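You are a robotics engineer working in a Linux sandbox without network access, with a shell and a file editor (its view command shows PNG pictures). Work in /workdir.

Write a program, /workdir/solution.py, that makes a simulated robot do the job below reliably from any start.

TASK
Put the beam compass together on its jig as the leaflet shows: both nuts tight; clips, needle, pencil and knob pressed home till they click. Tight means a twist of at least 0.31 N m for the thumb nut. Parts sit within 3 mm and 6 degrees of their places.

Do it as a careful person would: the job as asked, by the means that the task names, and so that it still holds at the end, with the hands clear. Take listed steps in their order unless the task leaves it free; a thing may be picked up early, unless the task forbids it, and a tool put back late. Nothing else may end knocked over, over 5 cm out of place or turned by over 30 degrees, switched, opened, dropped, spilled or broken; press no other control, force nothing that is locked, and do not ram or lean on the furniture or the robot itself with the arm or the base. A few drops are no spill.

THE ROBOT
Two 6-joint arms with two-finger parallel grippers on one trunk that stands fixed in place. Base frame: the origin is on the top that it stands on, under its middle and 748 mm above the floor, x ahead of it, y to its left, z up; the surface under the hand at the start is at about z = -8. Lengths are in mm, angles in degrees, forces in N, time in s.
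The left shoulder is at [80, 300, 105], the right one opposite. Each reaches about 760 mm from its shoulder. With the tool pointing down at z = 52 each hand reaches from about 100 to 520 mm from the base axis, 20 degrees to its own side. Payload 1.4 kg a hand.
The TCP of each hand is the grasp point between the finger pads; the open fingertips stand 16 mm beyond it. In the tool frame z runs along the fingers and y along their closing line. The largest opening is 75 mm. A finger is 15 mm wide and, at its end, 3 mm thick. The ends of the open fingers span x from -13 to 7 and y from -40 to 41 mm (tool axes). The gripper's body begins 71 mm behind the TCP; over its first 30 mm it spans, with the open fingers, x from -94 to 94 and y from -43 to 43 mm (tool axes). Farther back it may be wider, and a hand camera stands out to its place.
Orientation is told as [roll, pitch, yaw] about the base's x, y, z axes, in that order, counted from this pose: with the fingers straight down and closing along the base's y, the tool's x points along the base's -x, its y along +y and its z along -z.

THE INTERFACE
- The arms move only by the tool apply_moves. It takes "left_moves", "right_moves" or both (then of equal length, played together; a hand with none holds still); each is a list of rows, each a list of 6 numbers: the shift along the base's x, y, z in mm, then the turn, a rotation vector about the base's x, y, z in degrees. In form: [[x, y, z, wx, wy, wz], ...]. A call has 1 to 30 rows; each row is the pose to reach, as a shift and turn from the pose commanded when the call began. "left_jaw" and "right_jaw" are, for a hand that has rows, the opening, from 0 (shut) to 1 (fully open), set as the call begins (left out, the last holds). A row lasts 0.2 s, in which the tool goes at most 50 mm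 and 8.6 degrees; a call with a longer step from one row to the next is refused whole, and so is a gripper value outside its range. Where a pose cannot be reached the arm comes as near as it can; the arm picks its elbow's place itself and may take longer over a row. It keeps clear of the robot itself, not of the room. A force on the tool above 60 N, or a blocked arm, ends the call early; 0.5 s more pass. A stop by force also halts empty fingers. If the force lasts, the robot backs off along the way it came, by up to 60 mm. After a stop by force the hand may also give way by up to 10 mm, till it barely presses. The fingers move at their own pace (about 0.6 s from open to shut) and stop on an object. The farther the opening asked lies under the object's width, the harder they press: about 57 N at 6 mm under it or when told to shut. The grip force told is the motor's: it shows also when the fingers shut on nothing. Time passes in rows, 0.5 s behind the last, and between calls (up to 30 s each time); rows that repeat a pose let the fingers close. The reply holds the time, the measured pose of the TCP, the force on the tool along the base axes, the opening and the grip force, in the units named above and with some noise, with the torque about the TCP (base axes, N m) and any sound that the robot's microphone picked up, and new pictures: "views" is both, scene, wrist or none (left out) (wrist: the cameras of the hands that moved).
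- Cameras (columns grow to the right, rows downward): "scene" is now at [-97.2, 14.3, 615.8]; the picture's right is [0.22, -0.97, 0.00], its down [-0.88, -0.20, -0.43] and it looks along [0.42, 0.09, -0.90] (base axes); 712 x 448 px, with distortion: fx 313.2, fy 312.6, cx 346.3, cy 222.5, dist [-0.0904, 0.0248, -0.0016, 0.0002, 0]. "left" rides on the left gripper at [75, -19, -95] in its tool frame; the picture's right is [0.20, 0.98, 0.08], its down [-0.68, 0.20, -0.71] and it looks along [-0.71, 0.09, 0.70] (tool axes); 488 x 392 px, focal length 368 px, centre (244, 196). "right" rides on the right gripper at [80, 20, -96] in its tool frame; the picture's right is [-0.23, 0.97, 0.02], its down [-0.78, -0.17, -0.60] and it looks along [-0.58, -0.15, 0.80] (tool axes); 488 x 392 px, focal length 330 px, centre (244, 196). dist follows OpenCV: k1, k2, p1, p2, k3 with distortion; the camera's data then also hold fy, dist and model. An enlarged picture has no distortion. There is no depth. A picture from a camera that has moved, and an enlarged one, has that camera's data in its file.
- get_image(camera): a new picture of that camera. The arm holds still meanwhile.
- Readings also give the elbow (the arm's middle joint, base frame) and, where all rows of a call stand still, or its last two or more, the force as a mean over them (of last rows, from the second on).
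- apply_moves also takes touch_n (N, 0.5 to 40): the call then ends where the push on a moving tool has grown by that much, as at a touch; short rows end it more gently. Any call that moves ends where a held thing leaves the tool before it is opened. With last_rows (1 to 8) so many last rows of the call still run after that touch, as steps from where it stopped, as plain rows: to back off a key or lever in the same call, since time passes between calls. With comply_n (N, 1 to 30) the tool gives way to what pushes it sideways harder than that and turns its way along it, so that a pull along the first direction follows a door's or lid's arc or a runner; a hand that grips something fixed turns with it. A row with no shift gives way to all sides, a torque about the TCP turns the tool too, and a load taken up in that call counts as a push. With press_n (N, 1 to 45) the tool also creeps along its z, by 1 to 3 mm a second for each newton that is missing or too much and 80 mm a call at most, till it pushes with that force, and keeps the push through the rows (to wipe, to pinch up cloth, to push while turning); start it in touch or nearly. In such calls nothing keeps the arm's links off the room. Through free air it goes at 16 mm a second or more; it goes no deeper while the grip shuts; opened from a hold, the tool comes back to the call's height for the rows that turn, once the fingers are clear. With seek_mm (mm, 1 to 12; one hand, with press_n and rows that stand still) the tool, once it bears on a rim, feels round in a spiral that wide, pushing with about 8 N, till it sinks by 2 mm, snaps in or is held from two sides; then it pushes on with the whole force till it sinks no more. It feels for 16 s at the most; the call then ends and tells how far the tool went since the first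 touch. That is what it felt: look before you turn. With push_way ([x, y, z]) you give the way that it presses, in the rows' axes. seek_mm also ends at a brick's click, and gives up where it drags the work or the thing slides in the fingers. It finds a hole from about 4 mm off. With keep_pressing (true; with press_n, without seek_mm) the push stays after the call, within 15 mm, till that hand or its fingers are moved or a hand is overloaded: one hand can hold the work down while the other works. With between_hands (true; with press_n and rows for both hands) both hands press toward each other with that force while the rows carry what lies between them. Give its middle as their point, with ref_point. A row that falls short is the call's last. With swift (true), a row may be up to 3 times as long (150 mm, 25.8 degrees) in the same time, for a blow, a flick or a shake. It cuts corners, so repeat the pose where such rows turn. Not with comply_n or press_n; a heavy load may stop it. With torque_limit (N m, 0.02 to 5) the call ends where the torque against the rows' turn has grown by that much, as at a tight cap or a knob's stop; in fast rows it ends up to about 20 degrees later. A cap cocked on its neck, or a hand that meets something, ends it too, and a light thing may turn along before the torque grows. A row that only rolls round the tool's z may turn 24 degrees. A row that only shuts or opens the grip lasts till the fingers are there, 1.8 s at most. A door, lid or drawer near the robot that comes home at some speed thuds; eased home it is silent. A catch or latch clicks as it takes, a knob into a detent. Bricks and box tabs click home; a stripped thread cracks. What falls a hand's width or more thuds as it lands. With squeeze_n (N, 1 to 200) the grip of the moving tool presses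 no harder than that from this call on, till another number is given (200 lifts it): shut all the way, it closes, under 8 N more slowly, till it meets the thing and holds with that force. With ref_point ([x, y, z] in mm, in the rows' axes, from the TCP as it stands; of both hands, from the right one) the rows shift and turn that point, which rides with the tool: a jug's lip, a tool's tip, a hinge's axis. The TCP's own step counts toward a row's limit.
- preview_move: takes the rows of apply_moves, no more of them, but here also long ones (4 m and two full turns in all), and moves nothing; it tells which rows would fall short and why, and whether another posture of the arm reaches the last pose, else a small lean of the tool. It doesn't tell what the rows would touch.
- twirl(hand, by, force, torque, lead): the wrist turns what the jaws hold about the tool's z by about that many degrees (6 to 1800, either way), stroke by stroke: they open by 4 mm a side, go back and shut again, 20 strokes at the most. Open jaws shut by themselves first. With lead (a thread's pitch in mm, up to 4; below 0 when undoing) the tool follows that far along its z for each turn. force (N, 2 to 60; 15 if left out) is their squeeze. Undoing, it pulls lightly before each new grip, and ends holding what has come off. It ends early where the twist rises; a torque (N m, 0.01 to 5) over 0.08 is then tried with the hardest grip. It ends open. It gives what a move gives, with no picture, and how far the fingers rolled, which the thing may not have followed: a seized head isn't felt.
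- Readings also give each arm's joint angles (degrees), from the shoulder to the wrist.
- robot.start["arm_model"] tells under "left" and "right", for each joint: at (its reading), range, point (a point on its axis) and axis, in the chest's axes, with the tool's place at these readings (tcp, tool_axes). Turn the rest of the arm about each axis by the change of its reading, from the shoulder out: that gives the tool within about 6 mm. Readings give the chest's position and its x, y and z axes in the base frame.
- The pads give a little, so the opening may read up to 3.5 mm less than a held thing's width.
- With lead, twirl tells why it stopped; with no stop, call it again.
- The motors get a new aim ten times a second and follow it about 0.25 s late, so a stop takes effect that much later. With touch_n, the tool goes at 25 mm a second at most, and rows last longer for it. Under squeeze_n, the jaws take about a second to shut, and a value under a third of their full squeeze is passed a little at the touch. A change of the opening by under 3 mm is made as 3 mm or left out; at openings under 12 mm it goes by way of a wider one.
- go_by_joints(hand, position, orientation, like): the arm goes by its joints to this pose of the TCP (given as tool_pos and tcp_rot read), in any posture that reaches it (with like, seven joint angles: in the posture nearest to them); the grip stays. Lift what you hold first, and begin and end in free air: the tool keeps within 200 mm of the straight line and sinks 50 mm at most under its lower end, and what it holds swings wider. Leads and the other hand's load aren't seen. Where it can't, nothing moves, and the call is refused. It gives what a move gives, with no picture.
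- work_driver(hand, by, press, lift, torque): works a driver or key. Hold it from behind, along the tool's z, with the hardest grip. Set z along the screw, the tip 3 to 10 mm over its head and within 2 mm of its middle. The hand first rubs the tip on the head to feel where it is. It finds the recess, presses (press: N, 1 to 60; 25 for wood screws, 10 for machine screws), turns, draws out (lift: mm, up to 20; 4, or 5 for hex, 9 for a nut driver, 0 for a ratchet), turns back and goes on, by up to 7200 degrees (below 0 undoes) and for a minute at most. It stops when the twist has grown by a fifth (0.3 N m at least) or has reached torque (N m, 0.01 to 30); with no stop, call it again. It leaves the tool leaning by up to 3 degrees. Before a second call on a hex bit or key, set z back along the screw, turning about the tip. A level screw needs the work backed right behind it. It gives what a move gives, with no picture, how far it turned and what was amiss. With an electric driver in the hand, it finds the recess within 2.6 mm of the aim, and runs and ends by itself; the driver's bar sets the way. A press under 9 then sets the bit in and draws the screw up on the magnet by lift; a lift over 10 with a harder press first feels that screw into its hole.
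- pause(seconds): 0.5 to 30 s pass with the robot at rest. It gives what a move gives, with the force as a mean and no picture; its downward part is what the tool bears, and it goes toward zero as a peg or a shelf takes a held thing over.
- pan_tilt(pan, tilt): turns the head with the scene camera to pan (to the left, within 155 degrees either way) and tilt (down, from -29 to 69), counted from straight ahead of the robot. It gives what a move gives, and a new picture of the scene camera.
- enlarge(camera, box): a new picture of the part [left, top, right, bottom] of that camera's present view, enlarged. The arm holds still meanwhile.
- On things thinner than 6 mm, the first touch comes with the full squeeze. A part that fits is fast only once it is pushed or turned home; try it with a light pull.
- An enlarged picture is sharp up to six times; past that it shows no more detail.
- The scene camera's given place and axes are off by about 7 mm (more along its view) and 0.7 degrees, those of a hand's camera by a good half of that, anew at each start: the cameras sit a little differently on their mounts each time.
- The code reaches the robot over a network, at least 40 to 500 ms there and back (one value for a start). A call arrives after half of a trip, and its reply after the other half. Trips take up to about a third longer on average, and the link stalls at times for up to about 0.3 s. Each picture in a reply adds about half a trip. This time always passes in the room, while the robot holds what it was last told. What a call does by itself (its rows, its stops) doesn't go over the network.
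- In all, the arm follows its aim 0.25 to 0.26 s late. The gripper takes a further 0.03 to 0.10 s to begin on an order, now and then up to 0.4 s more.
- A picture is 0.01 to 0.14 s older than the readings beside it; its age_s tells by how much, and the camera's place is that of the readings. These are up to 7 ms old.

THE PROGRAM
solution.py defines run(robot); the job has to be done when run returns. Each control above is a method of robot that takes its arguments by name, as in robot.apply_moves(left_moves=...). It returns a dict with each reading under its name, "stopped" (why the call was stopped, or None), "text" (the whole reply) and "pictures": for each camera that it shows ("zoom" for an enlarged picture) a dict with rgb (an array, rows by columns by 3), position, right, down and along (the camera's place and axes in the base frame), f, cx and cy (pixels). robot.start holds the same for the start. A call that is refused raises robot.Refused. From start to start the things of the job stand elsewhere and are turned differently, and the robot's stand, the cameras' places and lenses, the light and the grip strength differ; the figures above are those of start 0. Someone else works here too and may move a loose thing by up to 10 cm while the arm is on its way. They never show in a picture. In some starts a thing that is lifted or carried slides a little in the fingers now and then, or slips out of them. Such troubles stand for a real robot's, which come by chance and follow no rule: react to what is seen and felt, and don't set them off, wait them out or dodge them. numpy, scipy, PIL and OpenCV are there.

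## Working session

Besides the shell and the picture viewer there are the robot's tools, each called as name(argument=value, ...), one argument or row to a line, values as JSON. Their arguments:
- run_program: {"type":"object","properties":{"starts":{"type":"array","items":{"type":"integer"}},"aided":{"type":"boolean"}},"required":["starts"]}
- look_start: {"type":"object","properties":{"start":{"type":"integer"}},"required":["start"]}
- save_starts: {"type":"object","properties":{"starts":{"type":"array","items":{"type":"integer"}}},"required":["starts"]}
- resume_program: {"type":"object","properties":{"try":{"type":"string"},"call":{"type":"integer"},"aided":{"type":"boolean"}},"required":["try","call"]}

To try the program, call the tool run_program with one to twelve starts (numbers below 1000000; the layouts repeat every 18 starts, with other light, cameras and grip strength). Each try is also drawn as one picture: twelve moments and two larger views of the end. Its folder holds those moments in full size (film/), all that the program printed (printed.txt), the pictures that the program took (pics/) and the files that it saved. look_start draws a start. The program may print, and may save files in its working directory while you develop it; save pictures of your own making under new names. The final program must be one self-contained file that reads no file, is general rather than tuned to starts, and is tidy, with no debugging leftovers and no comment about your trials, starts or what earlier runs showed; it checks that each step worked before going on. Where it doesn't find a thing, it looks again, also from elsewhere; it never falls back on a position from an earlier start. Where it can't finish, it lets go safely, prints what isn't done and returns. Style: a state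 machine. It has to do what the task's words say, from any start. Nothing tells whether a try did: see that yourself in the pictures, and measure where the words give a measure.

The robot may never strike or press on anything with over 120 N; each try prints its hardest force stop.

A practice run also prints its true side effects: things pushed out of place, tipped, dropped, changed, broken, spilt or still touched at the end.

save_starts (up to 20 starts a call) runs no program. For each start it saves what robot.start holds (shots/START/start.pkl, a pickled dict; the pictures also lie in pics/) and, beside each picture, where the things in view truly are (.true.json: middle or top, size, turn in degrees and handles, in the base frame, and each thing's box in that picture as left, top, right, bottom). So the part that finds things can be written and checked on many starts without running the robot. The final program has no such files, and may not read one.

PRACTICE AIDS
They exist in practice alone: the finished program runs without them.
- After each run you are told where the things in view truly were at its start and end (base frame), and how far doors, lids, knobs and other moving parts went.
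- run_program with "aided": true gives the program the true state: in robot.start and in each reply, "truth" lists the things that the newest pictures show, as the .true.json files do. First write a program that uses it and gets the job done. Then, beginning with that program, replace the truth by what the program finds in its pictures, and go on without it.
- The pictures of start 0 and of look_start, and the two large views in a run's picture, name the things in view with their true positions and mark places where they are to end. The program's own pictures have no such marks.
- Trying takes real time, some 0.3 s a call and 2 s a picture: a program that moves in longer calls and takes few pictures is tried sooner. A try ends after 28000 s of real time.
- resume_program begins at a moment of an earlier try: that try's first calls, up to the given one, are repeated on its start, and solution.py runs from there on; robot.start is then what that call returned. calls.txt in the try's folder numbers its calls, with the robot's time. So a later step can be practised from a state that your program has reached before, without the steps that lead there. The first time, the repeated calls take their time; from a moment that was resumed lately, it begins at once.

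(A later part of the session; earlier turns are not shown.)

View /workdir/tmp/a.png

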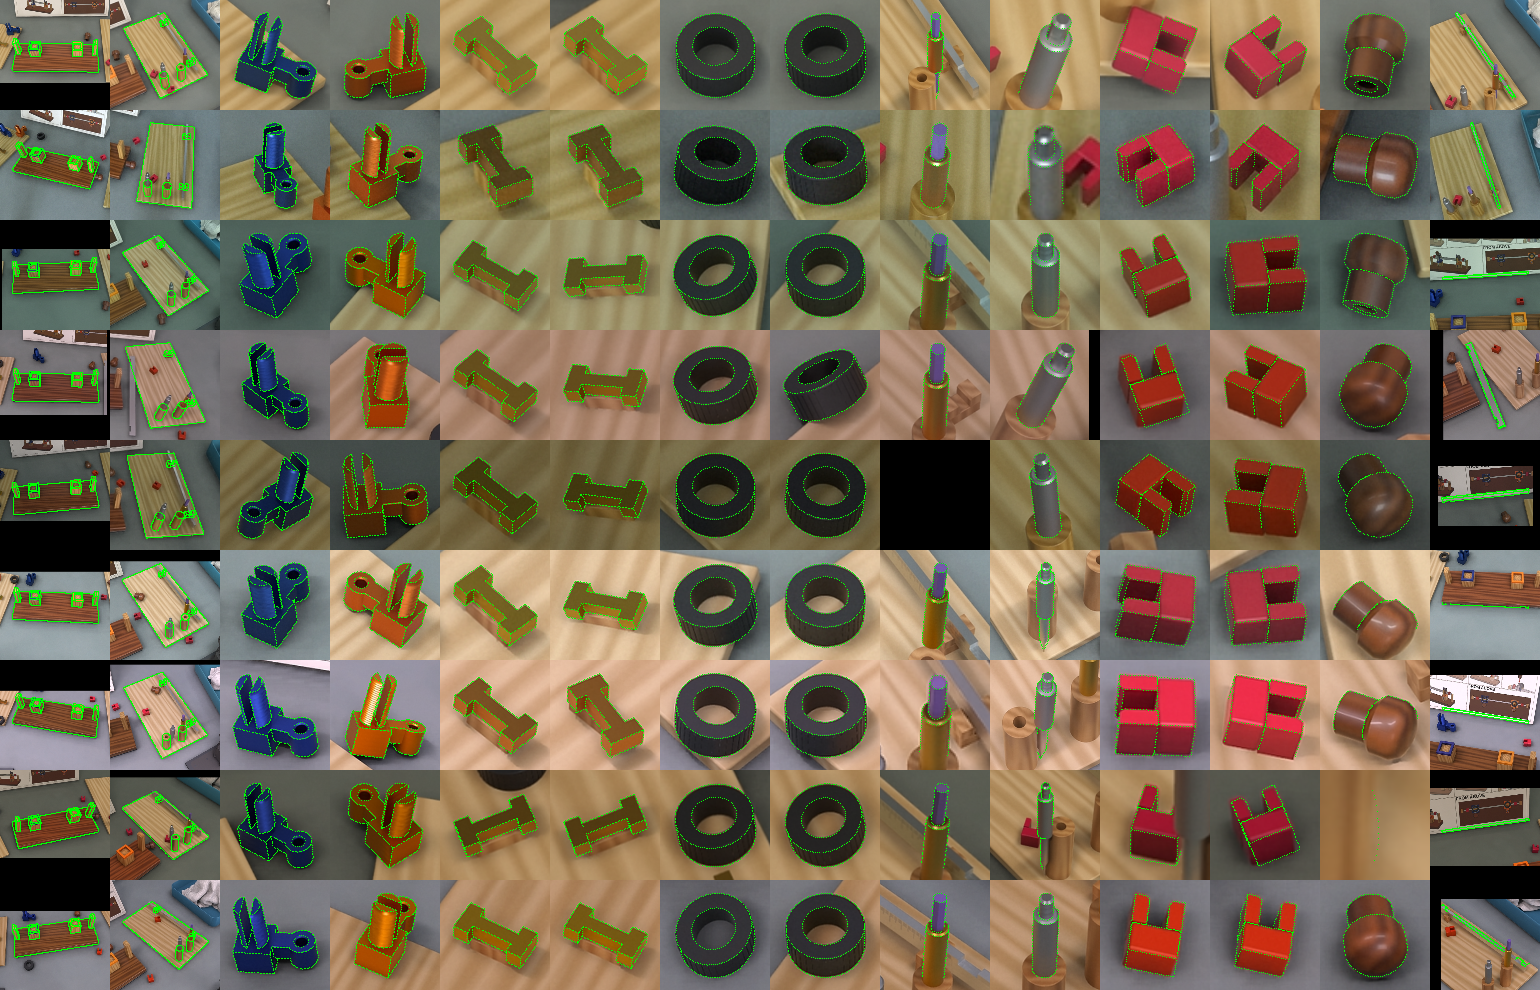

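View /workdir/tmp/b.png

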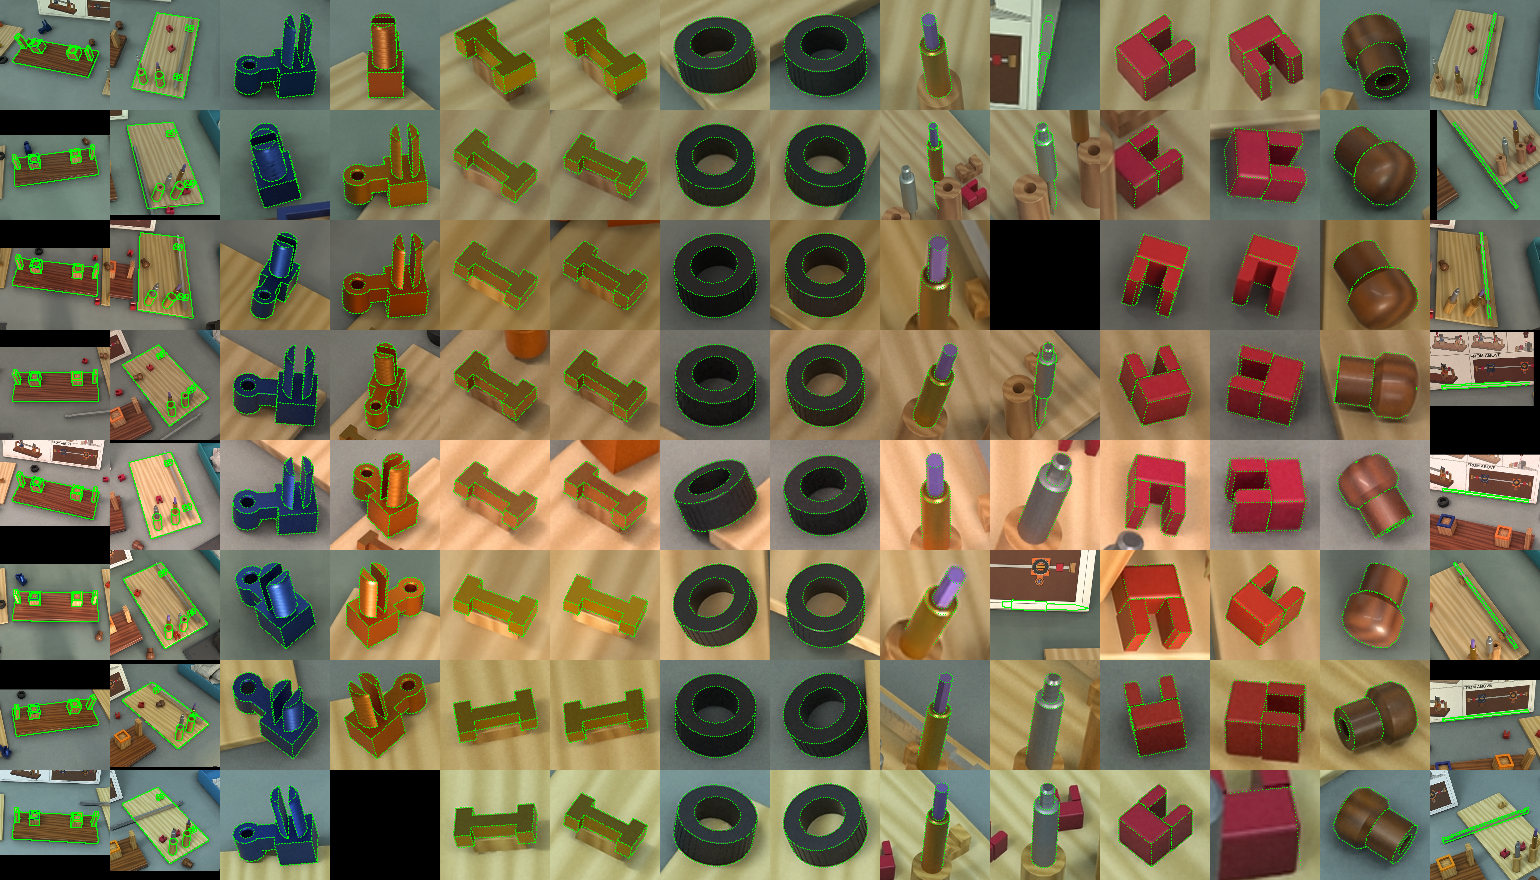

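```bash
cd /workdir && wc -l src/*.py dev/*.py && cat src/a_geometry.py src/b_shapes.py
```

```text
   144 src/a_geometry.py
   133 src/b_shapes.py
   190 src/c_parts.py
   243 src/d_vision.py
   196 src/e_belief.py
   244 src/f_eyes.py
   311 src/g_arms.py
   177 src/h_planner.py
   103 src/i_assembly.py
   238 src/j_hands.py
   182 src/k_job.py
     9 dev/ed.py
   108 dev/harness.py
     7 dev/off.py
    11 dev/ov.py
    18 dev/x1.py
    10 dev/x2.py
     9 dev/x3.py
    15 dev/x4.py
    13 dev/x5.py
    18 dev/x6.py
    19 dev/x7.py
     6 dev/x8.py
  2404 total
import contextlib
import itertools
import math
import re
from dataclasses import dataclass, field
from enum import Enum
from functools import lru_cache

import cv2
import numpy as np

cv2.setNumThreads(1)


# --------------------------------------------------------------------------- poses

X, Y, Z = np.eye(3)


def unit(v):
    v = np.asarray(v, float)
    return v / np.maximum(np.linalg.norm(v, axis=-1, keepdims=True), 1e-12)


def length(v):
    return float(np.linalg.norm(v))


def angle_between(a, b):
    return math.degrees(math.acos(np.clip(unit(a) @ unit(b), -1, 1)))


def rotation(vector):
    """Rotation matrix of a rotation vector in degrees."""
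    return cv2.Rodrigues(np.radians(np.asarray(vector, float)))[0]


def rotation_vector(matrix):
    skew = np.array([matrix[2, 1] - matrix[1, 2], matrix[0, 2] - matrix[2, 0], matrix[1, 0] - matrix[0, 1]]) / 2
    sine, cosine = length(skew), (np.trace(matrix[:3, :3]) - 1) / 2
    if cosine < -0.99:
        return np.degrees(cv2.Rodrigues(np.ascontiguousarray(matrix[:3, :3]))[0].ravel())
    return np.degrees(skew * (math.atan2(sine, cosine) / sine if sine > 1e-9 else 1))


def turn_onto(a, b):
    """The shortest turn, as a rotation vector, that takes direction a to direction b."""
    axis = np.cross(a, b)
    if length(axis) < 1e-9:
        axis = np.cross(a, X if abs(a[0]) < 0.9 * length(a) else Y)
    return unit(axis) * angle_between(a, b)


def frame(position=(0, 0, 0), turn=(0, 0, 0)):
    """A pose from a position and either a rotation vector or a rotation matrix."""
    pose = np.eye(4)
    pose[:3, :3] = turn if np.ndim(turn) == 2 else rotation(turn)
    pose[:3, 3] = position
    return pose


def inverse(pose):
    return frame(-pose[:3, :3].T @ pose[:3, 3], pose[:3, :3].T)


def carry(pose, points):
    return np.asarray(points, float) @ pose[:3, :3].T + pose[:3, 3]


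def moved(pose, shift=(0, 0, 0), turn=(0, 0, 0)):
    """The pose shifted, and turned about its own origin, both in the outer axes."""
    return frame(pose[:3, 3] + shift, rotation(turn) @ pose[:3, :3])


def step_between(start, goal):
    """Shift and turn (six numbers) that take one pose to another."""
    return np.r_[goal[:3, 3] - start[:3, 3], rotation_vector(goal[:3, :3] @ start[:3, :3].T)]


def blend(start, goal, share):
    step = step_between(start, goal) * share
    return moved(start, step[:3], step[3:])


# --------------------------------------------------------------------------- arm kinematics

HANDS = ("left", "right")
ARM_FOOT = {"left": np.array([60.0, 300.0, 105.0]), "right": np.array([60.0, -300.0, 105.0])}
LINKS = np.array([[0, 0, 0], [20, 0, 0], [0, 0, 264], [245, 0, 60], [0, 0, -74], [0, 0, 0]], float)
JOINT_AXES = (2, 1, 1, 1, 0, 2)
JOINT_RANGE = np.array([[-145, 145], [-88, 118], [-88, 85], [-178, -2], [-88, 88], [-118, 118]], float)
FINGERS_DOWN = np.diag([-1.0, 1.0, -1.0])
WRIST_TO_TOOL = frame((-44, 0, -166.3), FINGERS_DOWN)


def link_frames(hand, joints):
    """Frames of the six links and of the tool, (..., 7, 4, 4), for joint angles (..., 6)."""
    joints = np.radians(joints)
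    steps = np.zeros(joints.shape + (4, 4)) + np.eye(4)
    steps[..., :3, 3] = LINKS
    pose, frames = frame(ARM_FOOT[hand]), []
    for k, axis in enumerate(JOINT_AXES):
        i, j = (axis + 1) % 3, (axis + 2) % 3
        step = steps[..., k, :, :]
        step[..., i, i] = step[..., j, j] = np.cos(joints[..., k])
        step[..., j, i] = np.sin(joints[..., k])
        step[..., i, j] = -step[..., j, i]
        pose = pose @ step
        frames.append(pose)
    return np.stack(frames + [pose @ WRIST_TO_TOOL], axis=-3)


def tool_pose(hand, joints):
    return link_frames(hand, joints)[..., 6, :, :]


def joint_axes(frames):
    return np.stack([frames[..., k, :3, axis] for k, axis in enumerate(JOINT_AXES)], axis=-2)


def joint_slopes(frames, point):
    """Shift of a point that rides on the tool, and turn of the tool, per degree of each joint."""
    axes = joint_axes(frames)
    return np.vstack([np.radians(np.cross(axes, point - frames[:6, :3, 3])).T, axes.T])


def joints_for(hand, poses):
    """Joint angles (elbow up) for tool poses, and the mm by which the arm could still stretch."""
    wrist = poses @ inverse(WRIST_TO_TOOL)
    x, y, z = np.moveaxis(wrist[..., :3, 3] - ARM_FOOT[hand], -1, 0)
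    swing = np.arctan2(y, x)
    cos, sin = np.cos(swing)[..., None], np.sin(swing)[..., None]
    ahead = cos * wrist[..., 0, :3] + sin * wrist[..., 1, :3]
    aside = cos * wrist[..., 1, :3] - sin * wrist[..., 0, :3]
    pitch = np.arctan2(ahead[..., 2], wrist[..., 2, 2])
    lean = -np.arcsin(np.clip(aside[..., 2], -1, 1))
    roll = np.arctan2(aside[..., 0], aside[..., 1])
    out = np.hypot(x, y) - LINKS[1, 0] - LINKS[4, 2] * np.sin(pitch)
    up = z - LINKS[4, 2] * np.cos(pitch)
    upper, fore, span = LINKS[2, 2], length(LINKS[3]), np.hypot(out, up)
    shoulder = np.arctan2(out, up) - np.arccos(np.clip((upper**2 + span**2 - fore**2) / (2 * upper * span), -1, 1))
    elbow = np.arctan2(out - upper * np.sin(shoulder), up - upper * np.cos(shoulder)) - math.atan2(*LINKS[3, ::2])
    joints = np.stack([swing, shoulder, elbow - shoulder, pitch - elbow, lean, roll], axis=-1)
    return np.degrees(joints), upper + fore - span


# --------------------------------------------------------------------------- shapes

ROUND_SIDES = 20


class Solid:
    """A convex body, lofted through rings of corners. Of a rounded one only the contour shows."""

    def __init__(self, rings, paint, rounded=False):
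        rings = np.asarray(rings, float)
        self.rings, self.paint, self.rounded = rings, paint, rounded
        self.corners = rings.reshape(-1, 3)
        following = np.roll(rings, -1, axis=1)
        middle = self.corners.mean(axis=0)
        sides = unit(np.cross(following[1:] - rings[:-1], rings[1:] - following[:-1]))
        sides *= np.sign(np.sum(sides * (rings[:-1] - middle), axis=-1, keepdims=True))
        caps = unit([np.cross(rings[k], following[k]).sum(axis=0) for k in (0, -1)])
        caps *= np.sign(np.sum(caps * (rings[[0, -1], 0] - middle), axis=-1, keepdims=True))
        self.normals = np.vstack([sides.reshape(-1, 3), caps])
        self.offsets = (self.corners @ self.normals.T).max(axis=0)
        bands = np.concatenate([np.broadcast_to(caps[0], sides[:1].shape), sides,
                                np.broadcast_to(caps[1], sides[:1].shape)])
        around = np.stack([rings, following, bands[:-1], bands[1:]], axis=-2)
        along = np.stack([rings[:-1], rings[1:], sides, np.roll(sides, 1, axis=1)], axis=-2)
        self.edges = np.vstack([around.reshape(-1, 4, 3), along.reshape(-1, 4, 3)])
        low, high = self.corners.min(axis=0), self.corners.max(axis=0)
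        self.middle, self.half = np.float32((low + high) / 2), np.float32((high - low) / 2)

    def mirrored(self, axis):
        return Solid(self.rings * (1 - 2 * axis), self.paint, self.rounded)

    def distance(self, points):
        """Distance from the box or, for a body of revolution, the cylinder around the solid."""
        x, y, z = (np.abs(points[:, k] - self.middle[k]) for k in range(3))
        if self.rings.shape[1] >= ROUND_SIDES:
            gaps = np.array([np.hypot(x, y) - self.half[0], z - self.half[2]])
        else:
            gaps = np.array([x, y, z]) - self.half[:, None]
        return np.linalg.norm(np.maximum(gaps, 0), axis=0) + np.minimum(gaps.max(axis=0), 0)


def rectangle(xs, ys, z):
    (x0, x1), (y0, y1) = [(-v, v) if np.isscalar(v) else v for v in (xs, ys)]
    return [(x0, y0, z), (x1, y0, z), (x1, y1, z), (x0, y1, z)]


def circle(radius, z, at=(0, 0), sides=ROUND_SIDES):
    angles = np.arange(sides) * 2 * np.pi / sides
    radius *= 1 + (np.pi / sides) ** 2 / 3
    return np.c_[at[0] + radius * np.cos(angles), at[1] + radius * np.sin(angles), np.full(sides, z)]


def box(xs, ys, zs, paint):
    return Solid([rectangle(xs, ys, z) for z in zs], paint)


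def turned(profile, paint, at=(0, 0), sides=ROUND_SIDES, rounded=False):
    """A convex body of revolution from (radius, height) pairs."""
    return Solid([circle(radius, z, at, sides) for radius, z in profile], paint, rounded)


class Shape:
    """Convex solids joined to one thing, with points along its edges. Mouths are the rims of its bores."""

    def __init__(self, solids, mouths=(), spacing=1.5):
        self.solids, self.spacing = solids, spacing
        self.corners = np.vstack([solid.corners for solid in solids])
        self.low, self.high = self.corners.min(axis=0), self.corners.max(axis=0)
        self.middle, self.radius = (self.low + self.high) / 2, length(self.high - self.low) / 2
        self.normals = np.vstack([solid.normals for solid in solids]).astype(np.float32)
        self.offsets = np.concatenate([solid.offsets for solid in solids]).astype(np.float32)
        self.starts = np.cumsum([0] + [len(solid.offsets) for solid in solids[:-1]])
        groups = [solid.edges for solid in solids]
        groups += [np.stack(np.broadcast_arrays(ring, np.roll(ring, -1, axis=0), facing, facing), axis=1)
                   for ring, facing in mouths]
        edges = np.vstack(groups)
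        owner = np.repeat(np.arange(len(groups)), [len(group) for group in groups])
        counts = self.sample_counts(np.linalg.norm(edges[:, 1] - edges[:, 0], axis=1), spacing)
        share = np.concatenate([(np.arange(n) + 0.5) / n for n in counts])[:, None]
        start, end, face_a, face_b = np.repeat(edges, counts, axis=0).transpose(1, 0, 2)
        points = start + share * (end - start)
        keep = self.exposed(points, face_a, face_b)
        self.points, self.tangents = points[keep], unit(end - start)[keep]
        self.face_a, self.face_b, owner = face_a[keep], face_b[keep], np.repeat(owner, counts)[keep]
        self.level_a, self.level_b = (np.sum(face * self.points, axis=1) for face in (self.face_a, self.face_b))
        self.sharp = (np.sum(self.face_a * self.face_b, axis=1) < 0.87) | (owner >= len(solids))
        self.sharp &= ~np.isin(owner, [k for k, solid in enumerate(solids) if solid.rounded])
        self.paints = np.array([solid.paint for solid in solids] + [solids[0].paint] * len(mouths))[owner]

    @staticmethod
    def sample_counts(lengths, spacing):
        return np.maximum(1, np.round(lengths / spacing)).astype(int)

    def exposed(self, points, face_a, face_b):
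        """Edge points that are neither buried in the shape nor on a flat seam between two solids."""
        keep = self.clearance(points) > -0.02
        open_side = np.zeros(len(points), bool)
        for face, other in ((face_a, face_b), (face_b, face_a)):
            across = other - face * np.sum(face * other, axis=1, keepdims=True)
            onward = unit(across) * (np.linalg.norm(across, axis=1, keepdims=True) > 1e-6)
            open_side |= self.clearance(points - 0.1 * onward + 0.1 * face) > 0
            keep &= ~((self.clearance(points + 0.3 * onward - 0.02 * face) < 0)
                      & (self.clearance(points + 0.3 * onward + 0.02 * face) > 0) & onward.any(axis=1))
        return keep & open_side

    def clearance(self, points):
        """A lower bound of each point's distance from the shape, below zero inside it."""
        heights = self.normals @ np.asarray(points, np.float32).T - self.offsets[:, None]
        return np.min([part.max(axis=0) for part in np.split(heights, self.starts[1:])], axis=0)

    def hides(self, eye, points, grown=-0.1):
        """Whether the shape, grown by so much, stands between the eye and each point."""
        room = (self.offsets + grown - self.normals @ eye).astype(np.float32)[:, None]
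        slope = self.normals @ (points - eye).astype(np.float32).T
        slope[slope == 0] = 1e-9
        cut = room / slope
        enter, leave = np.where(slope < 0, cut, 0), np.where(slope > 0, cut, 1)
        hidden = np.zeros(len(points), bool)
        for a, b in zip(self.starts, np.r_[self.starts[1:], len(room)]):
            hidden |= enter[a:b].max(axis=0) < np.minimum(leave[a:b].min(axis=0), 1)
        return hidden

    def edges_facing(self, eye):
        """Indices of the edge points that face the eye, and which of them lie on a contour."""
        front_a, front_b = self.face_a @ eye > self.level_a, self.face_b @ eye > self.level_b
        index = np.flatnonzero((front_a != front_b) | (front_a & self.sharp))
        return index, (front_a != front_b)[index]


def thinned(items, most):
    return items if len(items) <= most else items[np.linspace(0, len(items) - 1, most).astype(int)]
```

```bash
cd /workdir && cat src/c_parts.py src/d_vision.py
```

```text
# --------------------------------------------------------------------------- the kit, in mm at its nominal size

UPRIGHT = (0, 0, 0)


def with_mirror(axis, *solids):
    return [*solids, *(solid.mirrored(axis) for solid in solids)]


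def slab(xs, ys, zs, paint):
    """A board with eased upper edges."""
    return Solid([rectangle(xs, ys, zs[0]), rectangle(xs, ys, zs[1] - 0.85),
                  rectangle(xs - 0.85, (ys[0] + 0.85, ys[1] - 0.85), zs[1])], paint, rounded=True)


def jig_shape():
    solids = [slab(149.8, (-69.7, 39.5), (6.2, 21.8), "walnut")]
    solids += with_mirror(X, Solid([rectangle((130.7, 143.1), 9.9, 21.8), rectangle((130.7, 143.1), 9.9, 84),
                                    rectangle((135, 143.1), 9.9, 88)], "pine"))
    for x, paint in ((-75, "blue"), (75, "orange")):
        rim = (56.2, 63.2)
        solids += [box((x - 17.9, x + 17.9), 17.9, (21.8, 56.2), "pine"),
                   box((x - 17.9, x - 12.42), 12.42, rim, paint), box((x + 12.42, x + 17.9), 12.42, rim, paint),
                   *with_mirror(Y, box((x - 17.9, x + 17.9), (12.42, 17.9), rim, paint))]
    return Shape(solids, spacing=1.2)


def head_shape(paint):
    def prong_ring(radius, z):
        angles = np.linspace(math.asin(3.28 / radius), math.pi - math.asin(3.28 / radius), 9)
        return np.c_[radius * np.cos(angles), radius * np.sin(angles), np.full(9, z)]

    prong = Solid([prong_ring(8.9, 21.5), prong_ring(8.9, 52.8), prong_ring(7.85, 55)], paint)
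    return Shape([box(12, 12, (0, 21.5), paint), *with_mirror(Y, prong), box(5.9, (-25, -12), (9.4, 21.5), paint),
                  turned([(8.92, 3.2), (8.92, 21.5)], paint, (0, -30.1))],
                 [(circle(4.7, 21.5, (0, -30.1)), Z)], spacing=1)


def beam_shape():
    return Shape([box(130, 3, (0, 11.75), "steel"), box(104.5, 3, (11.75, 16), "steel"),
                  *with_mirror(X, box((119.45, 130), 3, (11.75, 16), "steel"))], spacing=1)


def pad_shape():
    return Shape([box(9.16, 2.95, (0, 8), "brass"), *with_mirror(X, box((9.16, 16), 7.05, (0, 8), "brass"))],
                 spacing=0.7)


def nut_shape():
    return Shape([turned([(16, 0), (16, 14)], "black", sides=32)],
                 [(circle(9.33, 14, sides=32), Z), (circle(9.33, 0, sides=32), -Z)], spacing=0.8)


def clip_shape():
    leg = Solid([rectangle(7, (4.46, 8), 0), rectangle(7, (3.26, 8), 1.2), rectangle(7, (3.26, 8), 10.2)], "red")
    return Shape([box(6.8, 7.8, (10.2, 20), "red"), *with_mirror(Y, leg)], spacing=0.7)


def needle_shape():
    return Shape([turned([(0.2, 0), (3.4, 16), (3.4, 52.8)], "steel"), turned([(6, 52.8), (6, 96.7)], "steel"),
                  turned([(3.35, 96.7), (3.35, 108.6)], "steel")], spacing=1)


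def pencil_shape():
    return Shape([turned([(0.2, 0), (3.34, 18.8), (3.34, 52.8)], "purple"), turned([(6, 52.8), (6, 95.7)], "brass"),
                  turned([(3.35, 95.7), (3.35, 119)], "purple")], spacing=1)


def knob_shape():
    return Shape([turned([(9, 0), (9, 12.9)], "brown"),
                  turned([(8.8, 12.9), (12, 16.1), (12, 24.2), (10, 27.8), (0.5, 29.5)], "brown", rounded=True)],
                 [(circle(4.7, 0), -Z)], spacing=0.8)


def beam_board_shape():
    cradle = [box((37.6, 61.6), (84.5, 95.1), (8, 17.3), "pine"), box((37.6, 46.1), (84.5, 95.1), (17.3, 26), "pine"),
              box((53.1, 61.6), (84.5, 95.1), (17.3, 26), "pine")]
    holders = [turned([(10.8, 8), (10.8, 64)], "pine", (x, -117.1)) for x in (-47.3, 3.2)]
    return Shape([slab(75, (-142.5, 142.5), (1, 8), "pine"), *holders, *with_mirror(Y, *cradle)], spacing=1.5)


@dataclass(eq=False)
class Kind:
    """What is known of a sort of thing.

    rests: (turn, span) for each way in which it can lie, the span being the yaw after which it looks the same.
    grips: (point, closing axis, width, reach): the fingertips end so far beyond the point that they pinch.
    twins: turns about its middle that leave it looking the same; a round thing also may spin about its z.
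    stands: the turns in which it may be set down.
    crown: the piece that still shows when it stands in a holder.
    """
    shape: Shape
    rests: list
    grips: list = field(default_factory=list)
    twins: list = field(default_factory=list)
    stands: tuple = (UPRIGHT,)
    crown: Shape = None
    round: bool = False
    scaled: bool = True

    def leanings(self):
        """The rests, and each of them propped up on one side."""
        tilt, rests = min(18, 450 / self.shape.radius), list(self.rests)
        for turn, span in self.rests:
            axes = {1: [X], 180: [X, Y], 360: [X, Y, -X, -Y]}[span] if self.grips else []
            rests += [(rotation_vector(rotation(axis * tilt) @ rotation(turn)), 360) for axis in axes]
        return rests

    def resting(self, turn, yaw, spot, size):
        """The pose in which the thing, so turned, has its middle over the spot and its lowest point at that height."""
        axes = rotation(Z * yaw) @ rotation(turn)
        offset = axes @ self.shape.middle * (1, 1, 0) + Z * (self.shape.corners @ axes[2]).min()
        return frame(np.asarray(spot) - offset * size, axes)


def twins_of(kind, scale):
    middle = frame(kind.shape.middle * scale)
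    turns = [frame(turn=Z * spin) @ frame(turn=turn)
             for turn in (UPRIGHT, *kind.twins) for spin in (range(0, 360, 15) if kind.round else (0,))]
    return np.array([middle @ turn @ inverse(middle) for turn in turns])


def nearest_twin(kind, pose, reference, scale):
    """Of the poses that look the same as this one, the one that is turned most like the reference."""
    middle, twins = frame(kind.shape.middle * scale), []
    for turn in (UPRIGHT, *kind.twins):
        twin = pose @ middle @ frame(turn=turn) @ inverse(middle)
        seen = twin[:3, :3].T @ reference[:3, :3]
        spin = math.degrees(math.atan2(seen[1, 0] - seen[0, 1], seen[0, 0] + seen[1, 1]))
        twins.append(twin @ frame(turn=Z * spin * kind.round))
    return max(twins, key=lambda twin: np.sum(twin[:3, :3] * reference[:3, :3]))


def head_kind(paint):
    grips = [((0, 0, 42), rotation(Z * yaw) @ Y, 17.8, 12) for yaw in range(-60, 61, 15)]
    grips += [((0, 0, 42), X, 16.6, 12), ((0, 0, 15), X, 24, 6)]
    rests = [(UPRIGHT, 360), ((0, 90, 0), 360), ((0, -90, 0), 360), ((-92, 0, 0), 360), ((140, 0, 0), 360)]
    return Kind(head_shape(paint), rests, grips)


def pin_kind(shape):
    return Kind(shape, [(UPRIGHT, 1), ((90, 0, 0), 360)], [((0, 0, 80), Y, 12, 10)], stands=(),
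                crown=Shape(shape.solids[1:], spacing=1), round=True)


JIG = Kind(jig_shape(), [(UPRIGHT, 360)])
BEAM_BOARD = Kind(beam_board_shape(), [(UPRIGHT, 360)])
LEAFLET = Kind(Shape([box(210, 148.5, (-3, 0), "paper")], spacing=5), [((62, 0, 0), 360)], scaled=False)
NEEDLE_HEAD, PENCIL_HEAD = head_kind("blue"), head_kind("orange")
BEAM = Kind(beam_shape(), [(UPRIGHT, 180), ((90, 0, 0), 360), ((180, 0, 0), 180)],
            [((x, 0, 9), Y, 6, 6.5) for x in (0, -15, 15, -30, 30)] + [((0, 0, 8), Z, 16, 2)], [(0, 0, 180)])
PAD = Kind(pad_shape(), [(UPRIGHT, 180), ((90, 0, 0), 180)], [((0, 0, 4.5), X, 32, 3.5)],
           [(0, 0, 180), (0, 180, 0), (180, 0, 0)])
NUT = Kind(nut_shape(), [(UPRIGHT, 1), ((30, 0, 0), 360), ((90, 0, 0), 180)], [((0, 0, 8), Y, 32, 5.5)],
           [(180, 0, 0)], round=True)
CLIP = Kind(clip_shape(), [((0, 90, 0), 360), ((90, 0, 0), 360), (UPRIGHT, 180), ((180, 0, 0), 180)],
            [((0, 0, 12), Y, 16, 4), ((0, 0, 14), X, 14, 4)], [(0, 0, 180)], (UPRIGHT, (0, 90, 0)))
NEEDLE, PENCIL = pin_kind(needle_shape()), pin_kind(pencil_shape())
KNOB = Kind(knob_shape(), [((84, 0, 0), 360), (UPRIGHT, 1), ((180, 0, 0), 1)], [((0, 0, 20), Y, 24, 6)],
            round=True)


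# --------------------------------------------------------------------------- the robot's own body

FINGER_SECTIONS = (((-84, 6.3), (4.6, 28.6), -71), ((-54.75, 6.2), (2.57, 18.9), -39.5),
                   ((-29.5, 5.9), (0.61, 7.53), -11.55), ((-6.15, 5.84), (-0.2, 2.98), 14.5),
                   ((-4.6, 5), (0.5, 2.2), 15.8))
FINGERTIP, WIDEST_OPENING = 16.0, 75.0


def finger_solids(opening, side):
    rings = [(np.array(rectangle(*section)) + Y * opening / 2) * (1, side, 1) for section in FINGER_SECTIONS]
    return [Solid(pair, "black", rounded=True) for pair in zip(rings, rings[1:])]


FINGERS = {side: Shape(finger_solids(0, side), spacing=20) for side in (-1, 1)}
CAMERA_BODY = Shape([box(17, 17, (-30, -1), "black")], spacing=20)
ARM_BODY = {
    1: Shape([box(40, 40, (-30, 300), "paper")], spacing=50),
    2: Shape([box((-30, 275), 38, (15, 95), "paper")], spacing=50),
    3: Shape([box((-35, 70), 35, (-105, 30), "black")], spacing=50),
    6: Shape([box((-94, 14), 43, (-101, -71), "black"), turned([(33, -185), (33, -101)], "black", (-44, 0))],
             spacing=50),
}
ARM_PROBES = {2: np.array([(x, 0, 60, 48) for x in (60, 120, 180, 245)]), 3: np.array([(20, 0, -65, 58)])}
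MAST = Shape([turned([(55, -20), (55, 20)], "black", (20, 0)), box((-60, 48), 28, (0, 130), "black"),
              box((-220, 5), 28, (130, 700), "black")], spacing=100)
PEDESTAL = Shape([turned([(48, -125), (48, 43)], "black"), box(38, 102, (-125, -93), "black")], spacing=100)


# --------------------------------------------------------------------------- finding shapes in pictures

PAINTS = {  # ranges of hue, saturation and brightness
    "red": ((-14, 10), (0.30, 1), (40, 999)),
    "orange": ((12, 32), (0.37, 1), (50, 999)),
    "blue": ((-142, -115), (0.18, 1), (15, 999)),
    "purple": ((-108, -75), (0.09, 0.3), (40, 999)),
    "brass": ((27, 50), (0.25, 0.55), (40, 999)),
    "brown": ((3, 26), (0.14, 0.36), (40, 150)),
    "walnut": ((8, 29), (0.18, 0.38), (50, 170)),
    "pine": ((20, 42), (0.10, 0.3), (90, 999)),
    "steel": ((-180, 180), (0, 0.07), (75, 999)),
    "black": ((-180, 180), (0, 0.1), (0, 58)),
    "paper": ((-180, 180), (0, 0.08), (140, 999)),
}
OPPONENT = np.float32([[0.33, 0.33, 0.33], [1, -1, 0], [-0.4, -0.4, 0.8]])
CHROMA = np.float32([[1, -0.5, -0.5], [0, 0.866, -0.866], [1, 1, 1]])
DIRECTIONS = 8


def hue_saturation_brightness(rgb):
    a, b, total = cv2.split(cv2.transform(rgb, CHROMA))
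    return np.degrees(np.arctan2(b, a)), cv2.magnitude(a, b) / (total + 12), np.maximum.reduce(cv2.split(rgb))


def likeness(colours, paint, glossy):
    """From 0 to 1: how well hue, saturation and brightness suit a paint, which gloss may wash out."""
    ranges, result = np.float32(PAINTS[paint]), 1
    if glossy:
        ranges = ranges * np.float32([[1, 1], [0.5, 1.2], [0.7, 1.5]]) + np.float32([[-14, 5], [0, 0.02], [0, 0]])
    for value, (low, high), ramp in zip(colours, ranges, (7, 0.06, 25)):
        result = result * np.clip(1 - np.maximum(low - value, value - high) / ramp, 0, 1)
    return result


class Picture:
    """A picture without distortion, balanced to the camera's white."""

    def __init__(self, camera, data, white, mount):
        self.camera, self.rgb, self.white = camera, data["rgb"], np.float32(white)
        self.mount, self.glossy = mount, camera in HANDS
        self.focal, self.centre = data["f"], np.array([data["cx"], data["cy"]]) - 0.5
        self.size = np.array(self.rgb.shape[1::-1])

    def project(self, points):
        return points[..., :2] / np.maximum(points[..., 2:], 1) * self.focal + self.centre

    def slopes(self, points, directions, origin):
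        """How far points move along directions in the picture as their shape shifts, and turns about the origin."""
        shift = np.c_[directions, -np.sum(directions * points[:, :2], axis=1) / points[:, 2]]
        shift *= self.focal / points[:, 2:]
        return np.c_[shift, np.radians(np.cross(points - origin, shift))]

    @lru_cache(maxsize=6)
    def blurred(self, step):
        return cv2.GaussianBlur(cv2.transform(np.float32(self.rgb), np.diag(1 / self.white)), (0, 0), 0.55 * step)

    @lru_cache(maxsize=2)
    def cues(self, step, paints):
        """Reduced maps, from 0 to 100: edges of each direction, then likeness to each paint, then unlikeness."""
        small = cv2.resize(self.blurred(step), None, fx=1 / step, fy=1 / step, interpolation=cv2.INTER_LINEAR)
        image = cv2.transform(small, OPPONENT)
        across, down = cv2.Sobel(image, -1, 1, 0) / 4, cv2.Sobel(image, -1, 0, 1) / 4
        xx, xy, yy = (cv2.transform(a * b, np.ones((1, 3))) / (image[..., 0] + 30) ** 2
                      for a, b in ((across, across), (across, down), (down, down)))
        maps = []
        for angle in np.arange(DIRECTIONS) * math.pi / DIRECTIONS:
            cos, sin = math.cos(angle), math.sin(angle)
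            energy = np.maximum(3 * (cos * cos * xx + 2 * cos * sin * xy + sin * sin * yy) - 2 * (xx + yy), 0)
            maps.append(energy / (energy + 0.15 ** 2))
        colours = hue_saturation_brightness(small)
        alike = [likeness(colours, paint, self.glossy) for paint in paints]
        return np.uint8(np.array(maps + alike + [1 - each for each in alike]) * 100)


class Outline:
    """The edge points of a shape that a picture should show, with their outward normals in the picture."""

    def __init__(self, picture, shape, pose, screens, most):
        index, contour = shape.edges_facing(inverse(pose)[:3, 3])
        points = carry(pose, shape.points[index])
        inside = np.all(np.abs(picture.project(points) - picture.size / 2) < picture.size / 2 - 4, axis=1)
        inside = np.flatnonzero(inside & (points[:, 2] > 25))
        lengths = np.linalg.norm(np.cross(shape.tangents[index[inside]] @ pose[:3, :3].T, unit(points[inside])), axis=1)
        evenly = inside[np.diff(np.round(np.cumsum(lengths)), prepend=0) > 0]
        chosen = tried = thinned(evenly, 2 * most)
        chosen = chosen[~shape.hides(inverse(pose)[:3, 3], shape.points[index[chosen]])]
        unscreened = len(chosen)
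        for screen, seen_from, grown in screens:
            chosen = chosen[~screen.hides(seen_from[:3, 3], carry(seen_from, points[chosen]), grown)]
        self.share = len(inside) / max(len(index), 1) * len(chosen) / max(unscreened, 1)
        self.extent = len(chosen) * len(evenly) / max(len(tried), 1) * shape.spacing
        chosen = thinned(chosen, most)
        index, self.contour, self.points = index[chosen], contour[chosen], points[chosen]
        self.pixels, self.paints = picture.project(self.points), shape.paints[index]
        along, outward = (picture.project(self.points + 0.1 * way @ pose[:3, :3].T) - self.pixels
                          for way in (shape.tangents[index], shape.face_a[index] + shape.face_b[index]))
        self.normals = unit(along[:, ::-1] * (-1, 1))
        self.normals[np.sum(self.normals * outward, axis=1) < 0] *= -1

    def __len__(self):
        return len(self.points)

    def steps_across(self, picture, reach):
        """Offsets and weights of the colour steps across each edge, and how well the colour inside each suits."""
        step = max(1.0, round(reach / 5) / 2)
        offsets = np.arange(-math.ceil(reach / step) - 3, math.ceil(reach / step) + 4) * step
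        line = self.pixels[:, None] + offsets[:, None] * self.normals[:, None]
        aside = 1.5 * step * (self.normals[:, ::-1] * (1, -1))[:, None]
        rows = [cv2.remap(picture.blurred(step), np.float32(line + k * aside), None, cv2.INTER_LINEAR,
                          borderMode=cv2.BORDER_REPLICATE) for k in (-1, 0, 1)]
        mean = sum(rows) / 3
        colours, suits = np.array(hue_saturation_brightness(mean)), np.zeros(mean.shape[:2])
        for paint in set(self.paints):
            suits[self.paints == paint] = likeness(colours[:, self.paints == paint], paint, picture.glossy)
        profile = cv2.transform(mean, OPPONENT)
        change = np.linalg.norm(profile[:, 3:-1] - profile[:, 1:-3], axis=2)
        sideways = np.linalg.norm(cv2.transform(rows[2] - rows[0], OPPONENT), axis=2)[:, 3:-3] / 1.5
        before, here, after = change[:, :-2], change[:, 1:-1], change[:, 2:]
        exact = np.clip((before - after) / np.minimum(2 * (before - 2 * here + after), -1e-6), -0.5, 0.5)
        energy = np.maximum(here ** 2 - 2 * sideways ** 2, 0) / (profile[:, 3:-3, 0] + 30) ** 2
        weights = ((here > before) & (here >= after)) * energy / (energy + 0.08 ** 2)
        mirrors = np.isin(self.paints, ("steel", "brass", "pine"))[:, None]
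        weights *= 1 - np.where(mirrors, 0.4, 0.8) * (1 - suits[:, :-6])
        return offsets[3:-3] + step * exact, weights, suits[:, :-6]


@dataclass
class Sighting:
    """A shape's pose before the camera, what the picture tells about it, and how well it bears it out."""
    pose: np.ndarray
    information: np.ndarray
    pull: np.ndarray
    edges: float
    colour: float
    share: float
    surprise: float

    @property
    def score(self):
        return self.edges * (0.6 + 0.4 * self.colour) - 0.003 * self.surprise


def grain(picture, shape, pose):
    """The size, in pixels, of the cells in which a shape is searched."""
    millimetres = np.clip(shape.radius / 14, 1.1, 2.5 if shape.radius < 200 else 5)
    return max(1.5, round(2 * millimetres * picture.focal / max(carry(pose, shape.middle)[2], shape.radius, 60)) / 2)


def slid(picture, pose, doubt, anchor, pixel):
    """The likeliest pose, given the doubt about it, that puts the anchor point on the pixel."""
    for _ in range(2):
        point = carry(pose, anchor)
        slopes = picture.slopes(np.array([point, point]), np.eye(2), pose[:3, 3])
        step = doubt @ slopes.T @ np.linalg.solve(slopes @ doubt @ slopes.T, pixel - picture.project(point))
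        pose = moved(pose, step[:3], step[3:])
    return pose


def search(picture, shape, poses, doubt, reach, screens=(), taken=()):
    """Slides each pose over the picture, by up to reach pixels, avoiding taken areas. Gives (score, pose), best first."""
    step = grain(picture, shape, poses[0])
    cells, paints = math.ceil(reach / step), sorted(set(shape.paints))
    maps = picture.cues(step, tuple(paints)).copy()
    for layer, area in itertools.product(maps, taken):
        cv2.fillConvexPoly(layer, cv2.convexHull(np.int32(area / step)), 20)
    maps = np.pad(maps, ((0, 0), (cells + 3,) * 2, (cells + 3,) * 2), constant_values=20)
    windows = np.lib.stride_tricks.sliding_window_view(maps, (2 * cells + 1,) * 2, axis=(1, 2))

    def mean_of(layer, pixels):
        column, row = np.int32((pixels + 0.5) / step + 3).T
        return windows[layer, row, column].sum(axis=0, dtype=np.uint16) / np.float32(100 * max(len(row), 1))

    found = []
    for pose in poses:
        outline = Outline(picture, shape, pose, screens, 100)
        if len(outline) < 12:
            continue
        direction = np.int32(np.round(np.arctan2(*outline.normals.T[::-1]) / math.pi * DIRECTIONS)) % DIRECTIONS
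        rim = thinned(np.flatnonzero(outline.contour), 40)
        layer, offset = DIRECTIONS + np.searchsorted(paints, outline.paints[rim]), 1.3 * step * outline.normals[rim]
        scores = (0.6 * mean_of(direction, outline.pixels) + 0.28 * mean_of(layer, outline.pixels[rim] - offset)
                  + 0.12 * mean_of(layer + len(paints), outline.pixels[rim] + offset))
        _, best, _, cell = cv2.minMaxLoc(scores)
        anchor = outline.points.mean(axis=0)
        pixel = picture.project(anchor) + (np.array(cell) - cells) * step
        found.append((best, slid(picture, pose, doubt, carry(inverse(pose), anchor), pixel)))
    return sorted(found, key=lambda each: -each[0])


def fit(picture, shape, pose, expected, doubt, screens=()):
    """Draws the shape's edges onto the picture's, starting at pose and held by the doubt about the expected pose."""
    stiffness = np.linalg.inv(doubt)
    widest = 2.2 * grain(picture, shape, pose)
    for reach in np.geomspace(max(widest, 4), max(widest / 8, 2.5), 4):
        outline = Outline(picture, shape, pose, screens, 250)
        if len(outline) < 12:
            return None
        offsets, weights, suits = outline.steps_across(picture, reach)
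        per_mm = picture.focal / outline.points[:, 2].mean()
        trust = np.where(outline.contour, 1, 0.5)
        trust *= min(outline.extent * per_mm / 8, len(outline), 40) / trust.sum()
        # The seventh unknown is how much fatter the thing looks than its model.
        slopes = np.c_[picture.slopes(outline.points, outline.normals, pose[:3, 3]), outline.contour]
        prior = np.pad(stiffness, (0, 1))
        prior[6, 6] = 1 / (0.2 + 0.04 * per_mm) ** 2
        noise, step, astray = 0.5 ** 2 + (0.08 * per_mm) ** 2, np.zeros(7), np.r_[step_between(expected, pose), 0]
        for width in np.geomspace(reach / 2, max(reach / 6, 0.7), 6):
            near = weights * np.exp(-0.5 * ((offsets - (slopes @ step)[:, None]) / width) ** 2)
            total = near.sum(axis=1) + 1e-9
            aim, backing = (near * offsets).sum(axis=1) / total, total / (total + 0.25) / 0.8
            weighed = slopes.T * backing * trust / max(noise, width ** 2 / 2)
            step = np.linalg.solve(weighed @ slopes + prior, weighed @ aim - prior @ astray)
        pose = moved(pose, step[:3], step[3:6])
    joint = weighed @ slopes
    information = joint[:6, :6] - np.outer(joint[:6, 6], joint[6, :6]) / (joint[6, 6] + prior[6, 6])
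    astray = step_between(expected, pose)
    colour = suits[np.arange(len(outline)), np.abs(offsets - (slopes @ step)[:, None]).argmin(axis=1)]
    return Sighting(pose, information, stiffness @ astray, np.average(backing, weights=trust),
                    np.average(colour, weights=trust), outline.share, astray @ stiffness @ astray)


def track(picture, shape, expected, doubt, screens):
    """The best sighting of a shape near its expected pose, or None where too little of it is in view."""
    outline = Outline(picture, shape, expected, screens, 60)
    if len(outline) < 12:
        return None
    anchor, step = outline.points.mean(axis=0), grain(picture, shape, expected)
    shift = picture.slopes(np.array([anchor, anchor]), np.eye(2), expected[:3, 3])
    reach = 3.5 * math.sqrt(np.linalg.eigvalsh(shift @ doubt @ shift.T)[-1])
    rest = doubt - doubt @ shift.T @ np.linalg.solve(shift @ doubt @ shift.T, shift @ doubt)
    slopes = picture.slopes(outline.points, outline.normals, expected[:3, 3])
    warps = np.sqrt(np.abs(np.linalg.eigvals(rest @ slopes.T @ slopes / len(slopes))))
    starts = [expected]
    if reach > 1.5 * step or warps.max() > 0.5 * step:
        count = int(min(np.prod(1 + 2.5 * warps / step), 60))
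        draws = np.random.default_rng(0).multivariate_normal(np.zeros(6), 1.5 * rest, count, check_valid="ignore")
        poses = [expected] + [moved(expected, draw[:3], draw[3:]) for draw in draws]
        starts += [pose for _, pose in search(picture, shape, poses, doubt, min(reach, 40 * step), screens)[:2]]
    sightings = [fit(picture, shape, start, expected, doubt, screens) for start in starts]
    return max(filter(None, sightings), key=lambda each: each.score, default=None)
```

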